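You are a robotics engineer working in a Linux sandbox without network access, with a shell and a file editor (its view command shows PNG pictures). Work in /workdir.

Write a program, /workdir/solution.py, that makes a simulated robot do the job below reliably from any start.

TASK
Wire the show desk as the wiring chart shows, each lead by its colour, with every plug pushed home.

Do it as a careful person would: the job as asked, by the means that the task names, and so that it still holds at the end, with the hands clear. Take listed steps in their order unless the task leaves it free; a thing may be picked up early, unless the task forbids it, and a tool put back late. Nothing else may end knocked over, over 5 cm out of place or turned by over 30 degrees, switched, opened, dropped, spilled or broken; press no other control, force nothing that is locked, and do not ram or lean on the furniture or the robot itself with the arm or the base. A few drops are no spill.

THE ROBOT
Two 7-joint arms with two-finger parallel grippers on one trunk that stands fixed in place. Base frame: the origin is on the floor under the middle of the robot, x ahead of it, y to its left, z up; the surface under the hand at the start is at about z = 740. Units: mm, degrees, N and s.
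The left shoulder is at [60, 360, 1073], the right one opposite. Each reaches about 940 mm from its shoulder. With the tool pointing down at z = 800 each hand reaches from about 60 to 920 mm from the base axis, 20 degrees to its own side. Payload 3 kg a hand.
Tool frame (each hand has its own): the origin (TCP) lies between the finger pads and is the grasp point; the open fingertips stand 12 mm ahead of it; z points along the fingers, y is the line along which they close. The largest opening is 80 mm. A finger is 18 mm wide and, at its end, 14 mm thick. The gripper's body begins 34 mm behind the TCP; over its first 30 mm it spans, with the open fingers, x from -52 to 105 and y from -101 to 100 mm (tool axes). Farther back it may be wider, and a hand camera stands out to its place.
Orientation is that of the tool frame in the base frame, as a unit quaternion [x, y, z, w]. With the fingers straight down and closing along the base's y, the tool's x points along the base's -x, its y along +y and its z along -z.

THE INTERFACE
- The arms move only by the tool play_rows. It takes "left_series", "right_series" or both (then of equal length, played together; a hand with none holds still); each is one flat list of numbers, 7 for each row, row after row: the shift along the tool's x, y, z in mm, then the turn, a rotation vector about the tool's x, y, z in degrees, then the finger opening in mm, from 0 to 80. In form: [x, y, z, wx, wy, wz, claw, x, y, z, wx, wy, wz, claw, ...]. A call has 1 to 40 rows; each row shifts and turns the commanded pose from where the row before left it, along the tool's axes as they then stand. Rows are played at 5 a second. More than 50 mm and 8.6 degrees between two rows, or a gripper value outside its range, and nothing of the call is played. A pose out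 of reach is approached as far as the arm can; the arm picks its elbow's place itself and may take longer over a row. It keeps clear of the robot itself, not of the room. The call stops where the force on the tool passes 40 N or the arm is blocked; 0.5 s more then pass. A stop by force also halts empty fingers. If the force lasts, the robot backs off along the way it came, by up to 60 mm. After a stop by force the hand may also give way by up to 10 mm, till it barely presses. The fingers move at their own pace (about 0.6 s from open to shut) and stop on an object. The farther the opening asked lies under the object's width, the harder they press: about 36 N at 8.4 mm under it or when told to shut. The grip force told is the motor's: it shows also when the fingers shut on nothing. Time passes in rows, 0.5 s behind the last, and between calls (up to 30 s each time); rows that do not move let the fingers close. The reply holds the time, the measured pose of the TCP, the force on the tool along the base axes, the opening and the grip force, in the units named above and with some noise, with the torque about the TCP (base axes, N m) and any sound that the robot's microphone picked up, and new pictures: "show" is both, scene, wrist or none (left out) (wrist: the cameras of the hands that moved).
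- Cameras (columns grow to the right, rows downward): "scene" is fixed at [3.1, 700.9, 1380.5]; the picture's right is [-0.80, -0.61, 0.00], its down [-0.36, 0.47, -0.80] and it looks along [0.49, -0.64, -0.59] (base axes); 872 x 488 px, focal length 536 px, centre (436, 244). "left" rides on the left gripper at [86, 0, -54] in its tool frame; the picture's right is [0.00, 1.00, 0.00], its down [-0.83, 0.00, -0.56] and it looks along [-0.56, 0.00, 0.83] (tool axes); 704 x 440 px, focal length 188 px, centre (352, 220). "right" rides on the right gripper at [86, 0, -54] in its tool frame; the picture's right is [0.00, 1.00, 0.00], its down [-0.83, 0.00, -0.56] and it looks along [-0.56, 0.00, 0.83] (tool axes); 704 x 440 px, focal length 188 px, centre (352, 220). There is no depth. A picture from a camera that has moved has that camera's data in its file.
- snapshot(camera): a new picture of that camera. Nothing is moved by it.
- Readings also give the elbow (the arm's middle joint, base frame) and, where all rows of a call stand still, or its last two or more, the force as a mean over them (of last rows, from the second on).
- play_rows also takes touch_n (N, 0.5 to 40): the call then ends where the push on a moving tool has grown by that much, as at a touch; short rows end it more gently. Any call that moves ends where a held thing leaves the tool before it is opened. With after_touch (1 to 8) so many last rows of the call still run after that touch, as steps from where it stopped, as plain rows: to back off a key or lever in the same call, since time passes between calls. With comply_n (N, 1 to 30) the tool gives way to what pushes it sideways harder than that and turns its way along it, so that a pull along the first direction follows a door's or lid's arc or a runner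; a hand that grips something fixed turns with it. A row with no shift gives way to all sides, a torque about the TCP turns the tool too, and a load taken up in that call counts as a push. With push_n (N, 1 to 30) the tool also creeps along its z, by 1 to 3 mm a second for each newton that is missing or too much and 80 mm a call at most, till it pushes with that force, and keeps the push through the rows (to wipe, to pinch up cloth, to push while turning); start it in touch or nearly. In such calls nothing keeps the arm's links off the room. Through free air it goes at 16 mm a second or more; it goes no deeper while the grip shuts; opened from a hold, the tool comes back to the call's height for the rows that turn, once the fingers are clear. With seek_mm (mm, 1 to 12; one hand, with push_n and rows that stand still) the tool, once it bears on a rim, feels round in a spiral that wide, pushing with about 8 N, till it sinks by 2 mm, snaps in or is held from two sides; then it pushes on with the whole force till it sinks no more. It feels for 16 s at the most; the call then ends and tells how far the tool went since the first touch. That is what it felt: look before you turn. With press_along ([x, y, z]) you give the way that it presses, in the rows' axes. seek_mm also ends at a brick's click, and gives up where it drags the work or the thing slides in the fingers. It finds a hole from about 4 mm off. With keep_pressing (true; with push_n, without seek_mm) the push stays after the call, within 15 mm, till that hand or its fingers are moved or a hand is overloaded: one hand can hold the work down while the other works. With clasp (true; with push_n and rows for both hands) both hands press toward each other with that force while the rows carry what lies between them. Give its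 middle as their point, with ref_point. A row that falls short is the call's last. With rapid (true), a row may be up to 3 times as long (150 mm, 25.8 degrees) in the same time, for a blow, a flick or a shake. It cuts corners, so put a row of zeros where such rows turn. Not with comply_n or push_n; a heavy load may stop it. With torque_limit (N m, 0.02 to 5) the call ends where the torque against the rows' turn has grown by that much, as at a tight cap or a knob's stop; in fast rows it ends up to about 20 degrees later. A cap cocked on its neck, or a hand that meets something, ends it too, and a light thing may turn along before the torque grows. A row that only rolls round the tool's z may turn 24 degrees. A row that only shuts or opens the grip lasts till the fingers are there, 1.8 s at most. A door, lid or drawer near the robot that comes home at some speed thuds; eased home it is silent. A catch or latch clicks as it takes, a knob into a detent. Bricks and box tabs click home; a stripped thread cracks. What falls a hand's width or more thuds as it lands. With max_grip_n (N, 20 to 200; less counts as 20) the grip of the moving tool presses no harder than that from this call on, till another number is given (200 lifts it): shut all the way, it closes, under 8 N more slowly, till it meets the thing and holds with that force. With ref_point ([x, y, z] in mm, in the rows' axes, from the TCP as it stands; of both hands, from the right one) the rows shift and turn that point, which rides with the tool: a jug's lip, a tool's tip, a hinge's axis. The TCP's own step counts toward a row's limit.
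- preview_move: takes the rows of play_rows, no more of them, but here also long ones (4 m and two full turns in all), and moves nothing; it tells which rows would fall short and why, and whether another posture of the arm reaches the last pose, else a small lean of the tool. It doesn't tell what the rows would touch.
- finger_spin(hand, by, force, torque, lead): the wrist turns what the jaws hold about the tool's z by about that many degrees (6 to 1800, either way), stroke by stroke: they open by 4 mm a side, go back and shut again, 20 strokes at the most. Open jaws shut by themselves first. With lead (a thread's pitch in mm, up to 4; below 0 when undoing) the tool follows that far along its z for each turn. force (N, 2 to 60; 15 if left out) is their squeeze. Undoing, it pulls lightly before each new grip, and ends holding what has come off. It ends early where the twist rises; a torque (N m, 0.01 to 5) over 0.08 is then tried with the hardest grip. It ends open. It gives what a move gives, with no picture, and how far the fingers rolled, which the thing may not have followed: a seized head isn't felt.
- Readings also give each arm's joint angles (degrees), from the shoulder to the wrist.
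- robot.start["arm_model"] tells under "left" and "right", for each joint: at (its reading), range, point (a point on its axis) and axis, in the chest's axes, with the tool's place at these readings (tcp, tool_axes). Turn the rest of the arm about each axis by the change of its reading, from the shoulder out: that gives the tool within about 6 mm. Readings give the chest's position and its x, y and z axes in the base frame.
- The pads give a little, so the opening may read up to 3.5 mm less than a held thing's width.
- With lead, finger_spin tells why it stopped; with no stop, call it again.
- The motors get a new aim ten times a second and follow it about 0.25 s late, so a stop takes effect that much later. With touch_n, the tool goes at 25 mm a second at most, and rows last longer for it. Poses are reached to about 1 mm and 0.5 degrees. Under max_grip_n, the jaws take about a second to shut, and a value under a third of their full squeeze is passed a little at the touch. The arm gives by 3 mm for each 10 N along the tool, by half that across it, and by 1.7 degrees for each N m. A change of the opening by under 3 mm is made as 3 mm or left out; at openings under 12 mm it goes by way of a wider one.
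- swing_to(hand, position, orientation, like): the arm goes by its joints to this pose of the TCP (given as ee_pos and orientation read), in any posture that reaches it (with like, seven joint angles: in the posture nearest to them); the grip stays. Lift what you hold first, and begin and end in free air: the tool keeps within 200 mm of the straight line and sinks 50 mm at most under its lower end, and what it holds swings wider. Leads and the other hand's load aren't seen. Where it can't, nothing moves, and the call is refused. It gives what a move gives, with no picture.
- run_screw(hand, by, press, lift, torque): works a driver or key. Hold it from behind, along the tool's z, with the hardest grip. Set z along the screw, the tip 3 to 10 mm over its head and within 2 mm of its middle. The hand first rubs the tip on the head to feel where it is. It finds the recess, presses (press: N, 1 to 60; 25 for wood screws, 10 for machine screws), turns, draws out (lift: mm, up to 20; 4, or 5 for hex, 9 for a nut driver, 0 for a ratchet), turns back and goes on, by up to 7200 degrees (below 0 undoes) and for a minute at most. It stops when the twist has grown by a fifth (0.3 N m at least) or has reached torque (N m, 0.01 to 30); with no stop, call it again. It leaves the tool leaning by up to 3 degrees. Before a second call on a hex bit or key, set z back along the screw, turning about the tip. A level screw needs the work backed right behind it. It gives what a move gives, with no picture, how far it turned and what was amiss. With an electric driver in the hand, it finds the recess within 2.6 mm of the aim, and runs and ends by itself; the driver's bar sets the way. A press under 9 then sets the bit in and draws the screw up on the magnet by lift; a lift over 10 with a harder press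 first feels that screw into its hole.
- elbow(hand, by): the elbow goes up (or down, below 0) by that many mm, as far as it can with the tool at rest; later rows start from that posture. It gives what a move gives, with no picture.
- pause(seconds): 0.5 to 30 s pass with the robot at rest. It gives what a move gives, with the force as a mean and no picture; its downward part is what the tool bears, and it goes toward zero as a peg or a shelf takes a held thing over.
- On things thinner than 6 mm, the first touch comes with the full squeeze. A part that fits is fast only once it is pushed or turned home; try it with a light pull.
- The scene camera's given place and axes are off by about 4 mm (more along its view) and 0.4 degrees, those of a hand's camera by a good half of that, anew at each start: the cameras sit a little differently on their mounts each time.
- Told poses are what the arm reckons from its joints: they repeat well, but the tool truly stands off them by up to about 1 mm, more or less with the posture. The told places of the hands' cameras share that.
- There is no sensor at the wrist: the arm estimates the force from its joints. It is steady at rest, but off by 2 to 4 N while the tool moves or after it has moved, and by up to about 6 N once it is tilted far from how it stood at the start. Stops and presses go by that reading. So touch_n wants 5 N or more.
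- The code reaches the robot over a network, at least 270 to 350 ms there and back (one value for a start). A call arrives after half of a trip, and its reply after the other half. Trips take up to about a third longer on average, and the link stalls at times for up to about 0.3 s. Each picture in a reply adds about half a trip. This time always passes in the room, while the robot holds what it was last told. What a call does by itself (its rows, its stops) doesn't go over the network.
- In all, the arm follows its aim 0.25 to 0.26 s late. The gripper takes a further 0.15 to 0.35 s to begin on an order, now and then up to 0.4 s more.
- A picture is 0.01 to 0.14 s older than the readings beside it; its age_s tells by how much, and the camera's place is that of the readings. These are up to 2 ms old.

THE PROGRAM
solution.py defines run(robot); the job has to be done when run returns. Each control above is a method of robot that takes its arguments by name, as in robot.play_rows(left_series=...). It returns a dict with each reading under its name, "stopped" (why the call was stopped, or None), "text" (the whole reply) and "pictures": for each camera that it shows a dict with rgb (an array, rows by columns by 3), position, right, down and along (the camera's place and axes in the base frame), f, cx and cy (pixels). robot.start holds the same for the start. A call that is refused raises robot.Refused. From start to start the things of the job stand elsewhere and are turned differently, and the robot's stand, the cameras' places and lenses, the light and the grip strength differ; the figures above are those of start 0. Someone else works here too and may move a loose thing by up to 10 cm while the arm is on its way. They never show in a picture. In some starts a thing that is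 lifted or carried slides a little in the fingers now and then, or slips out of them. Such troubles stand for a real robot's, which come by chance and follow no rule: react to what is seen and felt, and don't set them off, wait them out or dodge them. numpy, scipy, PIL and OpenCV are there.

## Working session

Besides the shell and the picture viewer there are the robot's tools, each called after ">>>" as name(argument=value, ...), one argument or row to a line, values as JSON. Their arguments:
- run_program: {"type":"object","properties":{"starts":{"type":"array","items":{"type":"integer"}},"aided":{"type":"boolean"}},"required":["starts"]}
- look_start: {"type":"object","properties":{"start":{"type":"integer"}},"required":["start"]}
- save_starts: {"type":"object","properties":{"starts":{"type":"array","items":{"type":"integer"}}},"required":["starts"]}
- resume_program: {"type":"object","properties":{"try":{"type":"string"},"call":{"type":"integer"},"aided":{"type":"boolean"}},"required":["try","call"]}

Start 0 reads:
time_s: 0.0
left_ee_pos: [520.7, 320.6, 1062.8]
left_orientation: [0.0, 1.0, 0.0, 0.0]
left_force: [0.0, 0.0, 0.0]
left_torque: [0.0, 0.0, 0.0]
left_finger_gap: 80.0
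left_finger_force: 0.1
left_joint angles: [0.4, -14.0, 4.3, 135.3, 1.2, 58.6, 4.0]
left_elbow: [62.8, 353.9, 1400.1]
right_ee_pos: [537.0, -139.0, 1078.8]
right_orientation: [0.0, 1.0, 0.0, 0.0]
right_force: [0.0, 0.0, 0.0]
right_torque: [0.0, 0.0, 0.0]
right_finger_gap: 80.0
right_finger_force: 0.1
right_joint angles: [20.0, -4.0, 4.8, 122.2, 0.4, 61.8, 24.5]
right_elbow: [114.0, -332.9, 1394.0]
chest position: [-0.2, 0.2, 1073.0]
chest axes: [[1.0, 0.0004, 0.0], [-0.0004, 1.0, 0.0], [0.0, 0.0, 1.0]]
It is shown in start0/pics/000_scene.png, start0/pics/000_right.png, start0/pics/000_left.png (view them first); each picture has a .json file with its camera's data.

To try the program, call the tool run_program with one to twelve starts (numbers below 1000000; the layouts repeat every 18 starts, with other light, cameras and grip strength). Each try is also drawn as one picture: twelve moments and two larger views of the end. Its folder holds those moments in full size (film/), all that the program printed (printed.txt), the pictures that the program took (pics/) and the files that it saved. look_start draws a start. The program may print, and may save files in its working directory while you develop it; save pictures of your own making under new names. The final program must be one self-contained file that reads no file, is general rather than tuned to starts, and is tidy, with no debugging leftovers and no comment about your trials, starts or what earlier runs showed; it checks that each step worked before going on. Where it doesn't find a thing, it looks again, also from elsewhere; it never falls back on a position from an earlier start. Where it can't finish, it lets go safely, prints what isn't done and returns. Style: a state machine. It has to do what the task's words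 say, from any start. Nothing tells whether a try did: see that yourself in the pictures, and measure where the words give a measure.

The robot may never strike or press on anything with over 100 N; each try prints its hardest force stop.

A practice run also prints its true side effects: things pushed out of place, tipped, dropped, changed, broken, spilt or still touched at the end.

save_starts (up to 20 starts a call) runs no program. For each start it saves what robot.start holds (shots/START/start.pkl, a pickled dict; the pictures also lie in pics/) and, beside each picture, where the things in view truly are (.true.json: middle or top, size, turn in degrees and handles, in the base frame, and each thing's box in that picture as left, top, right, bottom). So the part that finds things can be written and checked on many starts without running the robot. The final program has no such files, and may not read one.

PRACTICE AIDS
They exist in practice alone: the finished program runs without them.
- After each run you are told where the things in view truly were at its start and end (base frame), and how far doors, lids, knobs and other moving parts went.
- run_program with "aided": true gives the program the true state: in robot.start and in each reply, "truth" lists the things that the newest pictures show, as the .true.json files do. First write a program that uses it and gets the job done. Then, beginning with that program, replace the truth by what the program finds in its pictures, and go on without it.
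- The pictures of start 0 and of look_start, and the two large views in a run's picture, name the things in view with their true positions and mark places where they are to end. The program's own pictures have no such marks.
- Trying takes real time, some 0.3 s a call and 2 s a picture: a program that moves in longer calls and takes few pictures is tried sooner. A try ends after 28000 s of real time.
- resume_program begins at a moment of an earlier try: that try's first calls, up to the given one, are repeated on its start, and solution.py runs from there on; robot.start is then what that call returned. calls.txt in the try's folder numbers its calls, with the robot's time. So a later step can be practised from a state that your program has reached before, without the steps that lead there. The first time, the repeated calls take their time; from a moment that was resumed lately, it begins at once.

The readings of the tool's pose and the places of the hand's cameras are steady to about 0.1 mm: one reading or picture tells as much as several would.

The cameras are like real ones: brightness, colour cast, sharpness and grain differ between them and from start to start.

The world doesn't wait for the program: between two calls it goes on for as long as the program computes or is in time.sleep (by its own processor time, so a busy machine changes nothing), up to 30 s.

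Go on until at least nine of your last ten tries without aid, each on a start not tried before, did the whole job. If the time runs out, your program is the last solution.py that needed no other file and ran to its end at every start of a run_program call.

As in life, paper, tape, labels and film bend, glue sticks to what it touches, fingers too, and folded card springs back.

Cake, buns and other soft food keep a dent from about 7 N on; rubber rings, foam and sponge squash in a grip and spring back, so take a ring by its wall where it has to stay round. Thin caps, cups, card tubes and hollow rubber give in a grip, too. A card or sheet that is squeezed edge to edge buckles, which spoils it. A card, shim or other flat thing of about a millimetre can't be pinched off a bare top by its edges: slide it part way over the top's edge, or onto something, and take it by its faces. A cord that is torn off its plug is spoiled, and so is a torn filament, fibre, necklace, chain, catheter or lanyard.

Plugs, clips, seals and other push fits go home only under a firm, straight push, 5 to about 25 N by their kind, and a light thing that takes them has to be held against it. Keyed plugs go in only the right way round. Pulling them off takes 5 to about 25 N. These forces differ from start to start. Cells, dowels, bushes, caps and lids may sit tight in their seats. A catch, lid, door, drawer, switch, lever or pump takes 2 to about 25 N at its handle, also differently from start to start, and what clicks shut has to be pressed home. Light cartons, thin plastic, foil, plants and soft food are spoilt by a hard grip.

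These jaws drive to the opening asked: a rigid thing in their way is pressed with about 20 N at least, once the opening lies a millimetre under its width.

```bash
cd /workdir; ls -laR . | head -50; for f in start0/pics/*.json; do echo $f; cat $f; echo; done; nproc; free -g; python3 -c "import cv2, scipy, numpy; print(cv2.__version__, scipy.__version__, numpy.__version__)"; pip list 2>/dev/null
```

```text
.:
total 16
drwxr-xr-x  4 agent agent 4096 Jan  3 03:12 .
drwxr-xr-x 22 root  root  4096 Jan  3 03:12 ..
drwxr-xr-x  2 agent agent 4096 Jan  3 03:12 pics
drwxr-xr-x  3 agent agent 4096 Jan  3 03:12 start0

./pics:
total 8
drwxr-xr-x 2 agent agent 4096 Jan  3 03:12 .
drwxr-xr-x 4 agent agent 4096 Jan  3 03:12 ..

./start0:
total 12
drwxr-xr-x 3 agent agent 4096 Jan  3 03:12 .
drwxr-xr-x 4 agent agent 4096 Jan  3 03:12 ..
drwxr-xr-x 2 agent agent 4096 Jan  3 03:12 pics

./start0/pics:
total 1424
drwxr-xr-x 2 agent agent   4096 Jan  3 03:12 .
drwxr-xr-x 3 agent agent   4096 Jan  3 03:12 ..
-rw-r--r-- 1 agent agent    192 Jan  1  1970 000_left.json
-rw-r--r-- 1 agent agent 448327 Jan  1  1970 000_left.png
-rw-r--r-- 1 agent agent    195 Jan  1  1970 000_right.json
-rw-r--r-- 1 agent agent 398359 Jan  1  1970 000_right.png
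-rw-r--r-- 1 agent agent    194 Jan  1  1970 000_scene.json
-rw-r--r-- 1 agent agent 584792 Jan  1  1970 000_scene.png
start0/pics/000_left.json
{"position": [434.2, 321.6, 1117.3], "right": [-0.0014, 1.0, 0.0001], "down": [0.8275, 0.001, 0.5615], "along": [0.5615, 0.0008, -0.8275], "f": 187.6, "cx": 352.0, "cy": 220.0, "age_s": 0.028}
start0/pics/000_right.json
{"position": [451.9, -139.3, 1134.3], "right": [-0.0009, 1.0, -0.0001], "down": [0.8271, 0.0009, 0.5621], "along": [0.5621, 0.0004, -0.8271], "f": 187.6, "cx": 352.0, "cy": 220.0, "age_s": 0.027}
start0/pics/000_scene.json
{"position": [3.1, 700.9, 1380.5], "right": [-0.796, -0.6053, 0.0], "down": [-0.3593, 0.4725, -0.8048], "along": [0.4871, -0.6406, -0.5935], "f": 536.0, "cx": 436.0, "cy": 244.0, "age_s": 0.055}
2
               total        used        free      shared  buff/cache   available
Mem:               3           0           3           0           0           3
Swap:              0           0           0
4.12.0 1.16.1 2.3.5
```

View /workdir/start0/pics/000_scene.png

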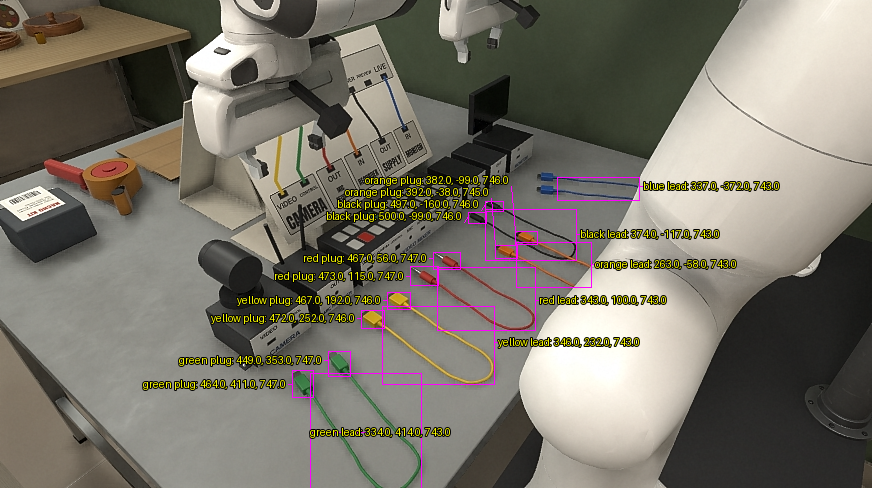

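View /workdir/start0/pics/000_right.png

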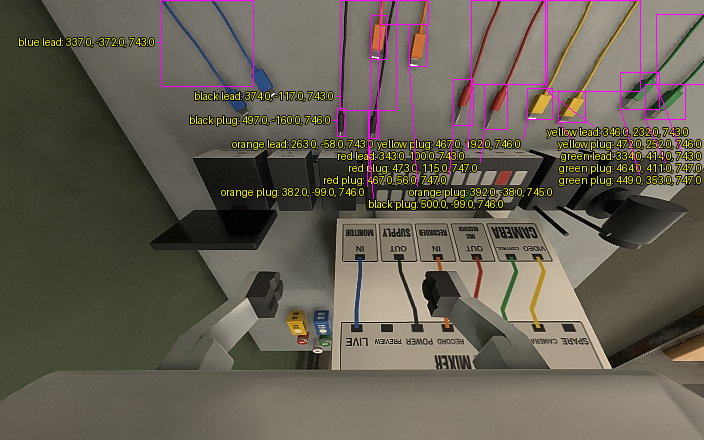

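View /workdir/start0/pics/000_left.png

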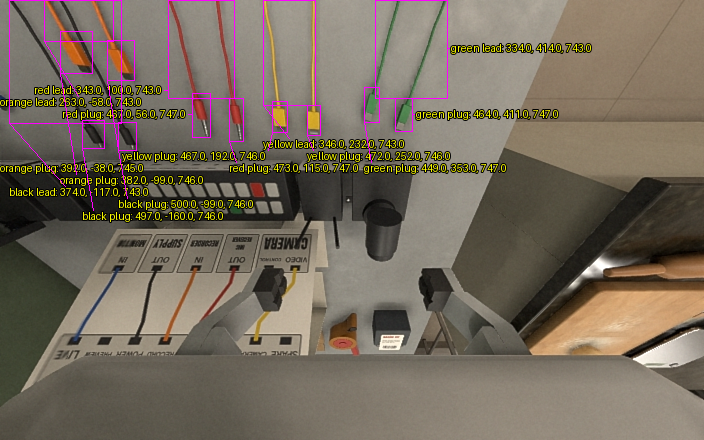

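>>> save_starts(
  starts=[0,1,2,3,4,5,6,7,8,9,10,11,12,13,14,15,16,17],
)

```text
shots/0: start.pkl, pics/000_scene.true.json, pics/000_right.true.json, pics/000_left.true.json
shots/1: start.pkl, pics/000_scene.true.json, pics/000_right.true.json, pics/000_left.true.json
shots/2: start.pkl, pics/000_scene.true.json, pics/000_right.true.json, pics/000_left.true.json
shots/3: start.pkl, pics/000_scene.true.json, pics/000_right.true.json, pics/000_left.true.json
shots/4: start.pkl, pics/000_scene.true.json, pics/000_right.true.json, pics/000_left.true.json
shots/5: start.pkl, pics/000_scene.true.json, pics/000_right.true.json, pics/000_left.true.json
shots/6: start.pkl, pics/000_scene.true.json, pics/000_right.true.json, pics/000_left.true.json
shots/7: start.pkl, pics/000_scene.true.json, pics/000_right.true.json, pics/000_left.true.json
shots/8: start.pkl, pics/000_scene.true.json, pics/000_right.true.json, pics/000_left.true.json
shots/9: start.pkl, pics/000_scene.true.json, pics/000_right.true.json, pics/000_left.true.json
shots/10: start.pkl, pics/000_scene.true.json, pics/000_right.true.json, pics/000_left.true.json
shots/11: start.pkl, pics/000_scene.true.json, pics/000_right.true.json, pics/000_left.true.json
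shots/12: start.pkl, pics/000_scene.true.json, pics/000_right.true.json, pics/000_left.true.json
shots/13: start.pkl, pics/000_scene.true.json, pics/000_right.true.json, pics/000_left.true.json
shots/14: start.pkl, pics/000_scene.true.json, pics/000_right.true.json, pics/000_left.true.json
shots/15: start.pkl, pics/000_scene.true.json, pics/000_right.true.json, pics/000_left.true.json
shots/16: start.pkl, pics/000_scene.true.json, pics/000_right.true.json, pics/000_left.true.json
shots/17: start.pkl, pics/000_scene.true.json, pics/000_right.true.json, pics/000_left.true.json
```

```bash
cd /workdir; ls shots/0 shots/0/pics; cat shots/0/pics/000_scene.true.json; echo; python3 -c "
import pickle
d=pickle.load(open('shots/0/start.pkl','rb'))
for k,v in d.items():
    if k=='pictures':
        for c,p in v.items(): print(c,{a:(b if a!='rgb' else b.shape) for a,b in p.items()})
    else: print(k,':',v)
"
```

```text
shots/0:
pics
start.pkl

shots/0/pics:
000_left.json
000_left.png
000_left.true.json
000_right.json
000_right.png
000_right.true.json
000_scene.json
000_scene.png
000_scene.true.json
{"time_s": 0.0, "things": [{"name": "yellow lead", "centre": [346.0, 232.0, 743.0], "corners": [[266.0, 214.0, 742.0], [446.0, 194.0, 746.0], [451.0, 254.0, 746.0], [271.0, 261.0, 742.0]], "top_z": 746.0, "box": [382, 306, 494, 384]}, {"name": "yellow plug", "centre": [472.0, 252.0, 746.0], "size": [21.0, 12.0, 47.0], "yaw": -95.0, "tilt": 90, "foot_top_z": [740.0, 752.0], "box": [361, 310, 384, 328]}, {"name": "yellow plug", "centre": [467.0, 192.0, 746.0], "size": [21.0, 12.0, 47.0], "yaw": -95.0, "tilt": 90, "foot_top_z": [740.0, 752.0], "box": [387, 292, 410, 309]}, {"name": "green lead", "centre": [334.0, 414.0, 743.0], "corners": [[252.0, 409.0, 742.0], [426.0, 359.0, 747.0],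 [441.0, 417.0, 747.0], [260.0, 457.0, 742.0]], "top_z": 748.0, "box": [310, 373, 421, 488]}, {"name": "green plug", "centre": [464.0, 411.0, 747.0], "size": [16.0, 14.0, 51.0], "yaw": -105.0, "tilt": 90, "foot_top_z": [740.0, 754.0], "box": [292, 370, 313, 397]}, {"name": "green plug", "centre": [449.0, 353.0, 747.0], "size": [16.0, 14.0, 51.0], "yaw": -105.0, "tilt": 90, "foot_top_z": [740.0, 754.0], "box": [328, 351, 350, 376]}, {"name": "red lead", "centre": [343.0, 100.0, 743.0], "corners": [[266.0, 86.0, 742.0], [435.0, 59.0, 747.0], [442.0, 119.0, 747.0], [274.0, 128.0, 742.0]], "top_z": 748.0, "box": [437, 267, 535, 330]}, {"name": "red plug", "centre": [473.0, 115.0, 747.0], "size": [15.0, 15.0, 68.0], "yaw": -97.0, "tilt": 90, "foot_top_z": [740.0, 755.0], "box": [410, 266, 438, 285]}, {"name": "red plug", "centre": [467.0, 56.0, 747.0], "size": [15.0, 15.0, 68.0], "yaw": -97.0, "tilt": 90, "foot_top_z": [740.0, 755.0], "box": [433, 252, 460, 269]}, {"name": "orange lead", "centre": [263.0, -58.0, 743.0], "corners": [[181.0, -75.0, 740.0], [361.0, -97.0, 746.0], [370.0, -36.0, 745.0], [187.0, -32.0, 741.0]], "top_z": 746.0, "box": [516, 242, 591, 287]}, {"name": "orange plug", "centre": [392.0, -38.0, 745.0], "size": [17.0, 11.0, 47.0], "yaw": -94.0, "tilt": 90, "foot_top_z": [740.0, 751.0], "box": [495, 245, 517, 258]}, {"name": "orange plug", "centre": [382.0, -99.0, 746.0], "size": [17.0, 11.0, 47.0], "yaw": -96.0, "tilt": 89, "foot_top_z": [740.0, 751.0], "box": [515, 231, 537, 244]}, {"name": "black lead", "centre": [374.0, -117.0, 743.0], "corners": [[295.0, -136.0, 742.0], [475.0, -158.0, 746.0], [478.0, -97.0, 746.0], [293.0, -88.0, 742.0]], "top_z": 747.0, "box": [485, 209, 576, 260]}, {"name": "black plug", "centre": [500.0, -99.0, 746.0], "size": [13.0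, 13.0, 48.0], "yaw": -97.0, "tilt": 90, "foot_top_z": [740.0, 753.0], "box": [468, 212, 486, 223]}, {"name": "black plug", "centre": [497.0, -160.0, 746.0], "size": [13.0, 13.0, 48.0], "yaw": -96.0, "tilt": 90, "foot_top_z": [740.0, 753.0], "box": [485, 201, 503, 211]}, {"name": "blue lead", "centre": [337.0, -372.0, 743.0], "corners": [[255.0, -384.0, 742.0], [275.0, -429.0, 742.0], [443.0, -351.0, 746.0], [416.0, -298.0, 746.0]], "top_z": 746.0, "box": [557, 177, 639, 200]}]}
stopped : None
text : time_s: 0.0
left_ee_pos: [520.7, 320.6, 1062.8]
left_orientation: [0.0, 1.0, 0.0, 0.0]
left_force: [0.0, 0.0, 0.0]
left_torque: [0.0, 0.0, 0.0]
left_finger_gap: 80.0
left_finger_force: 0.1
left_joint angles: [0.4, -14.0, 4.3, 135.3, 1.2, 58.6, 4.0]
left_elbow: [62.8, 353.9, 1400.1]
right_ee_pos: [537.0, -139.0, 1078.8]
right_orientation: [0.0, 1.0, 0.0, 0.0]
right_force: [0.0, 0.0, 0.0]
right_torque: [0.0, 0.0, 0.0]
right_finger_gap: 80.0
right_finger_force: 0.1
right_joint angles: [20.0, -4.0, 4.8, 122.2, 0.4, 61.8, 24.5]
right_elbow: [114.0, -332.9, 1394.0]
chest position: [-0.2, 0.2, 1073.0]
chest axes: [[1.0, 0.0004, 0.0], [-0.0004, 1.0, 0.0], [0.0, 0.0, 1.0]]
time_s : 0.0
left_ee_pos : [520.7, 320.6, 1062.8]
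left_orientation : [0.0, 1.0, 0.0, 0.0]
left_force : [0.0, 0.0, 0.0]
left_torque : [0.0, 0.0, 0.0]
left_finger_gap : 80.0
left_finger_force : 0.1
left_joint angles : [0.4, -14.0, 4.3, 135.3, 1.2, 58.6, 4.0]
left_elbow : [62.8, 353.9, 1400.1]
right_ee_pos : [537.0, -139.0, 1078.8]
right_orientation : [0.0, 1.0, 0.0, 0.0]
right_force : [0.0, 0.0, 0.0]
right_torque : [0.0, 0.0, 0.0]
right_finger_gap : 80.0
right_finger_force : 0.1
right_joint angles : [20.0, -4.0, 4.8, 122.2, 0.4, 61.8, 24.5]
right_elbow : [114.0, -332.9, 1394.0]
chest position : [-0.2, 0.2, 1073.0]
chest axes : [[1.0, 0.0004, 0.0], [-0.0004, 1.0, 0.0], [0.0, 0.0, 1.0]]
scene {'position': array([   3.1,  700.9, 1380.5]), 'right': array([-0.796 , -0.6053,  0.    ]), 'down': array([-0.3593,  0.4725, -0.8048]), 'along': array([ 0.4871, -0.6406, -0.5935]), 'f': 536.0, 'cx': 436.0, 'cy': 244.0, 'age_s': 0.055, 'rgb': (488, 872, 3)}
right {'position': array([ 451.9, -139.3, 1134.3]), 'right': array([-9.e-04,  1.e+00, -1.e-04]), 'down': array([0.8271, 0.0009, 0.5621]), 'along': array([ 5.621e-01,  4.000e-04, -8.271e-01]), 'f': 187.6, 'cx': 352.0, 'cy': 220.0, 'age_s': 0.027, 'rgb': (440, 704, 3)}
left {'position': array([ 434.2,  321.6, 1117.3]), 'right': array([-1.4e-03,  1.0e+00,  1.0e-04]), 'down': array([0.8275, 0.001 , 0.5615]), 'along': array([ 5.615e-01,  8.000e-04, -8.275e-01]), 'f': 187.6, 'cx': 352.0, 'cy': 220.0, 'age_s': 0.028, 'rgb': (440, 704, 3)}
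arm_model : {'left': {'at': [0.37, -13.99, 4.35, 135.35, 1.24, 58.61, 3.96], 'range': [[-164.0, 164.0], [-99.0, 99.0], [-164.0, 164.0], [6.0, 174.0], [-164.0, 164.0], [-33.0, 179.0], [-209.0, 119.0]], 'point': [[60.0, 360.0, 0.0], [60.0, 360.0, 0.0], [-16.4, 360.5, 306.6], [63.4, 353.7, 326.5], [433.2, 326.4, 196.9], [433.2, 326.4, 196.9], [520.9, 320.3, 89.9]], 'axis': [[0.0, 0.0, -1.0], [0.0065, 1.0, 0.0], [0.2417, -0.0016, -0.9704], [0.08, 0.9966, 0.0183], [-0.8516, 0.0588, 0.5209], [0.0688, 0.9976, -0.0001], [0.0001, 0.0001, 1.0]], 'slides': [False, False, False, False, False, False, False], 'tcp': [520.9, 320.3, -10.1], 'tool_axes': [[-1.0, -0.0003, 0.0001], [-0.0003, 1.0, -0.0001], [-0.0001, -0.0001, -1.0]]}, 'right': {'at': [19.96, -4.04, 4.77, 122.15, 0.37, 61.85, 24.55], 'range': [[-164.0, 164.0], [-99.0, 99.0], [-164.0, 164.0], [6.0, 174.0], [-164.0, 164.0], [-33.0, 179.0], [-209.0, 119.0]], 'point': [[60.0, -360.0, 0.0], [60.0, -360.0, 0.0], [39.1, -367.6, 315.2], [113.8, -333.2, 321.0], [457.0, -175.8, 212.7], [457.0, -175.8, 212.7], [537.1, -139.3, 105.8]], 'axis': [[0.0, 0.0, 1.0], [-0.3414, 0.9399, 0.0], [-0.0662, -0.024, 0.9975], [-0.4182, 0.9084, -0.0059], [0.8022, 0.3663, -0.4715], [-0.4154, 0.9096, -0.0002], [0.0004, 0.0, -1.0]], 'slides': [False, False, False, False, False, False, False], 'tcp': [537.2, -139.3, 5.8], 'tool_axes': [[-1.0, 0.0, -0.0004], [0.0, 1.0, 0.0], [0.0004, 0.0, -1.0]]}}
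```

```bash
cd /workdir; mkdir -p v; python3 -c "
from PIL import Image
for g in range(3):
    im=Image.new('RGB',(872*2,488*3))
    for i in range(6):
        im.paste(Image.open(f'shots/{g*6+i}/pics/000_scene.png'),((i%2)*872,(i//2)*488))
    im.save(f'v/scenes{g}.png')
"
```

```text
(no output)
```

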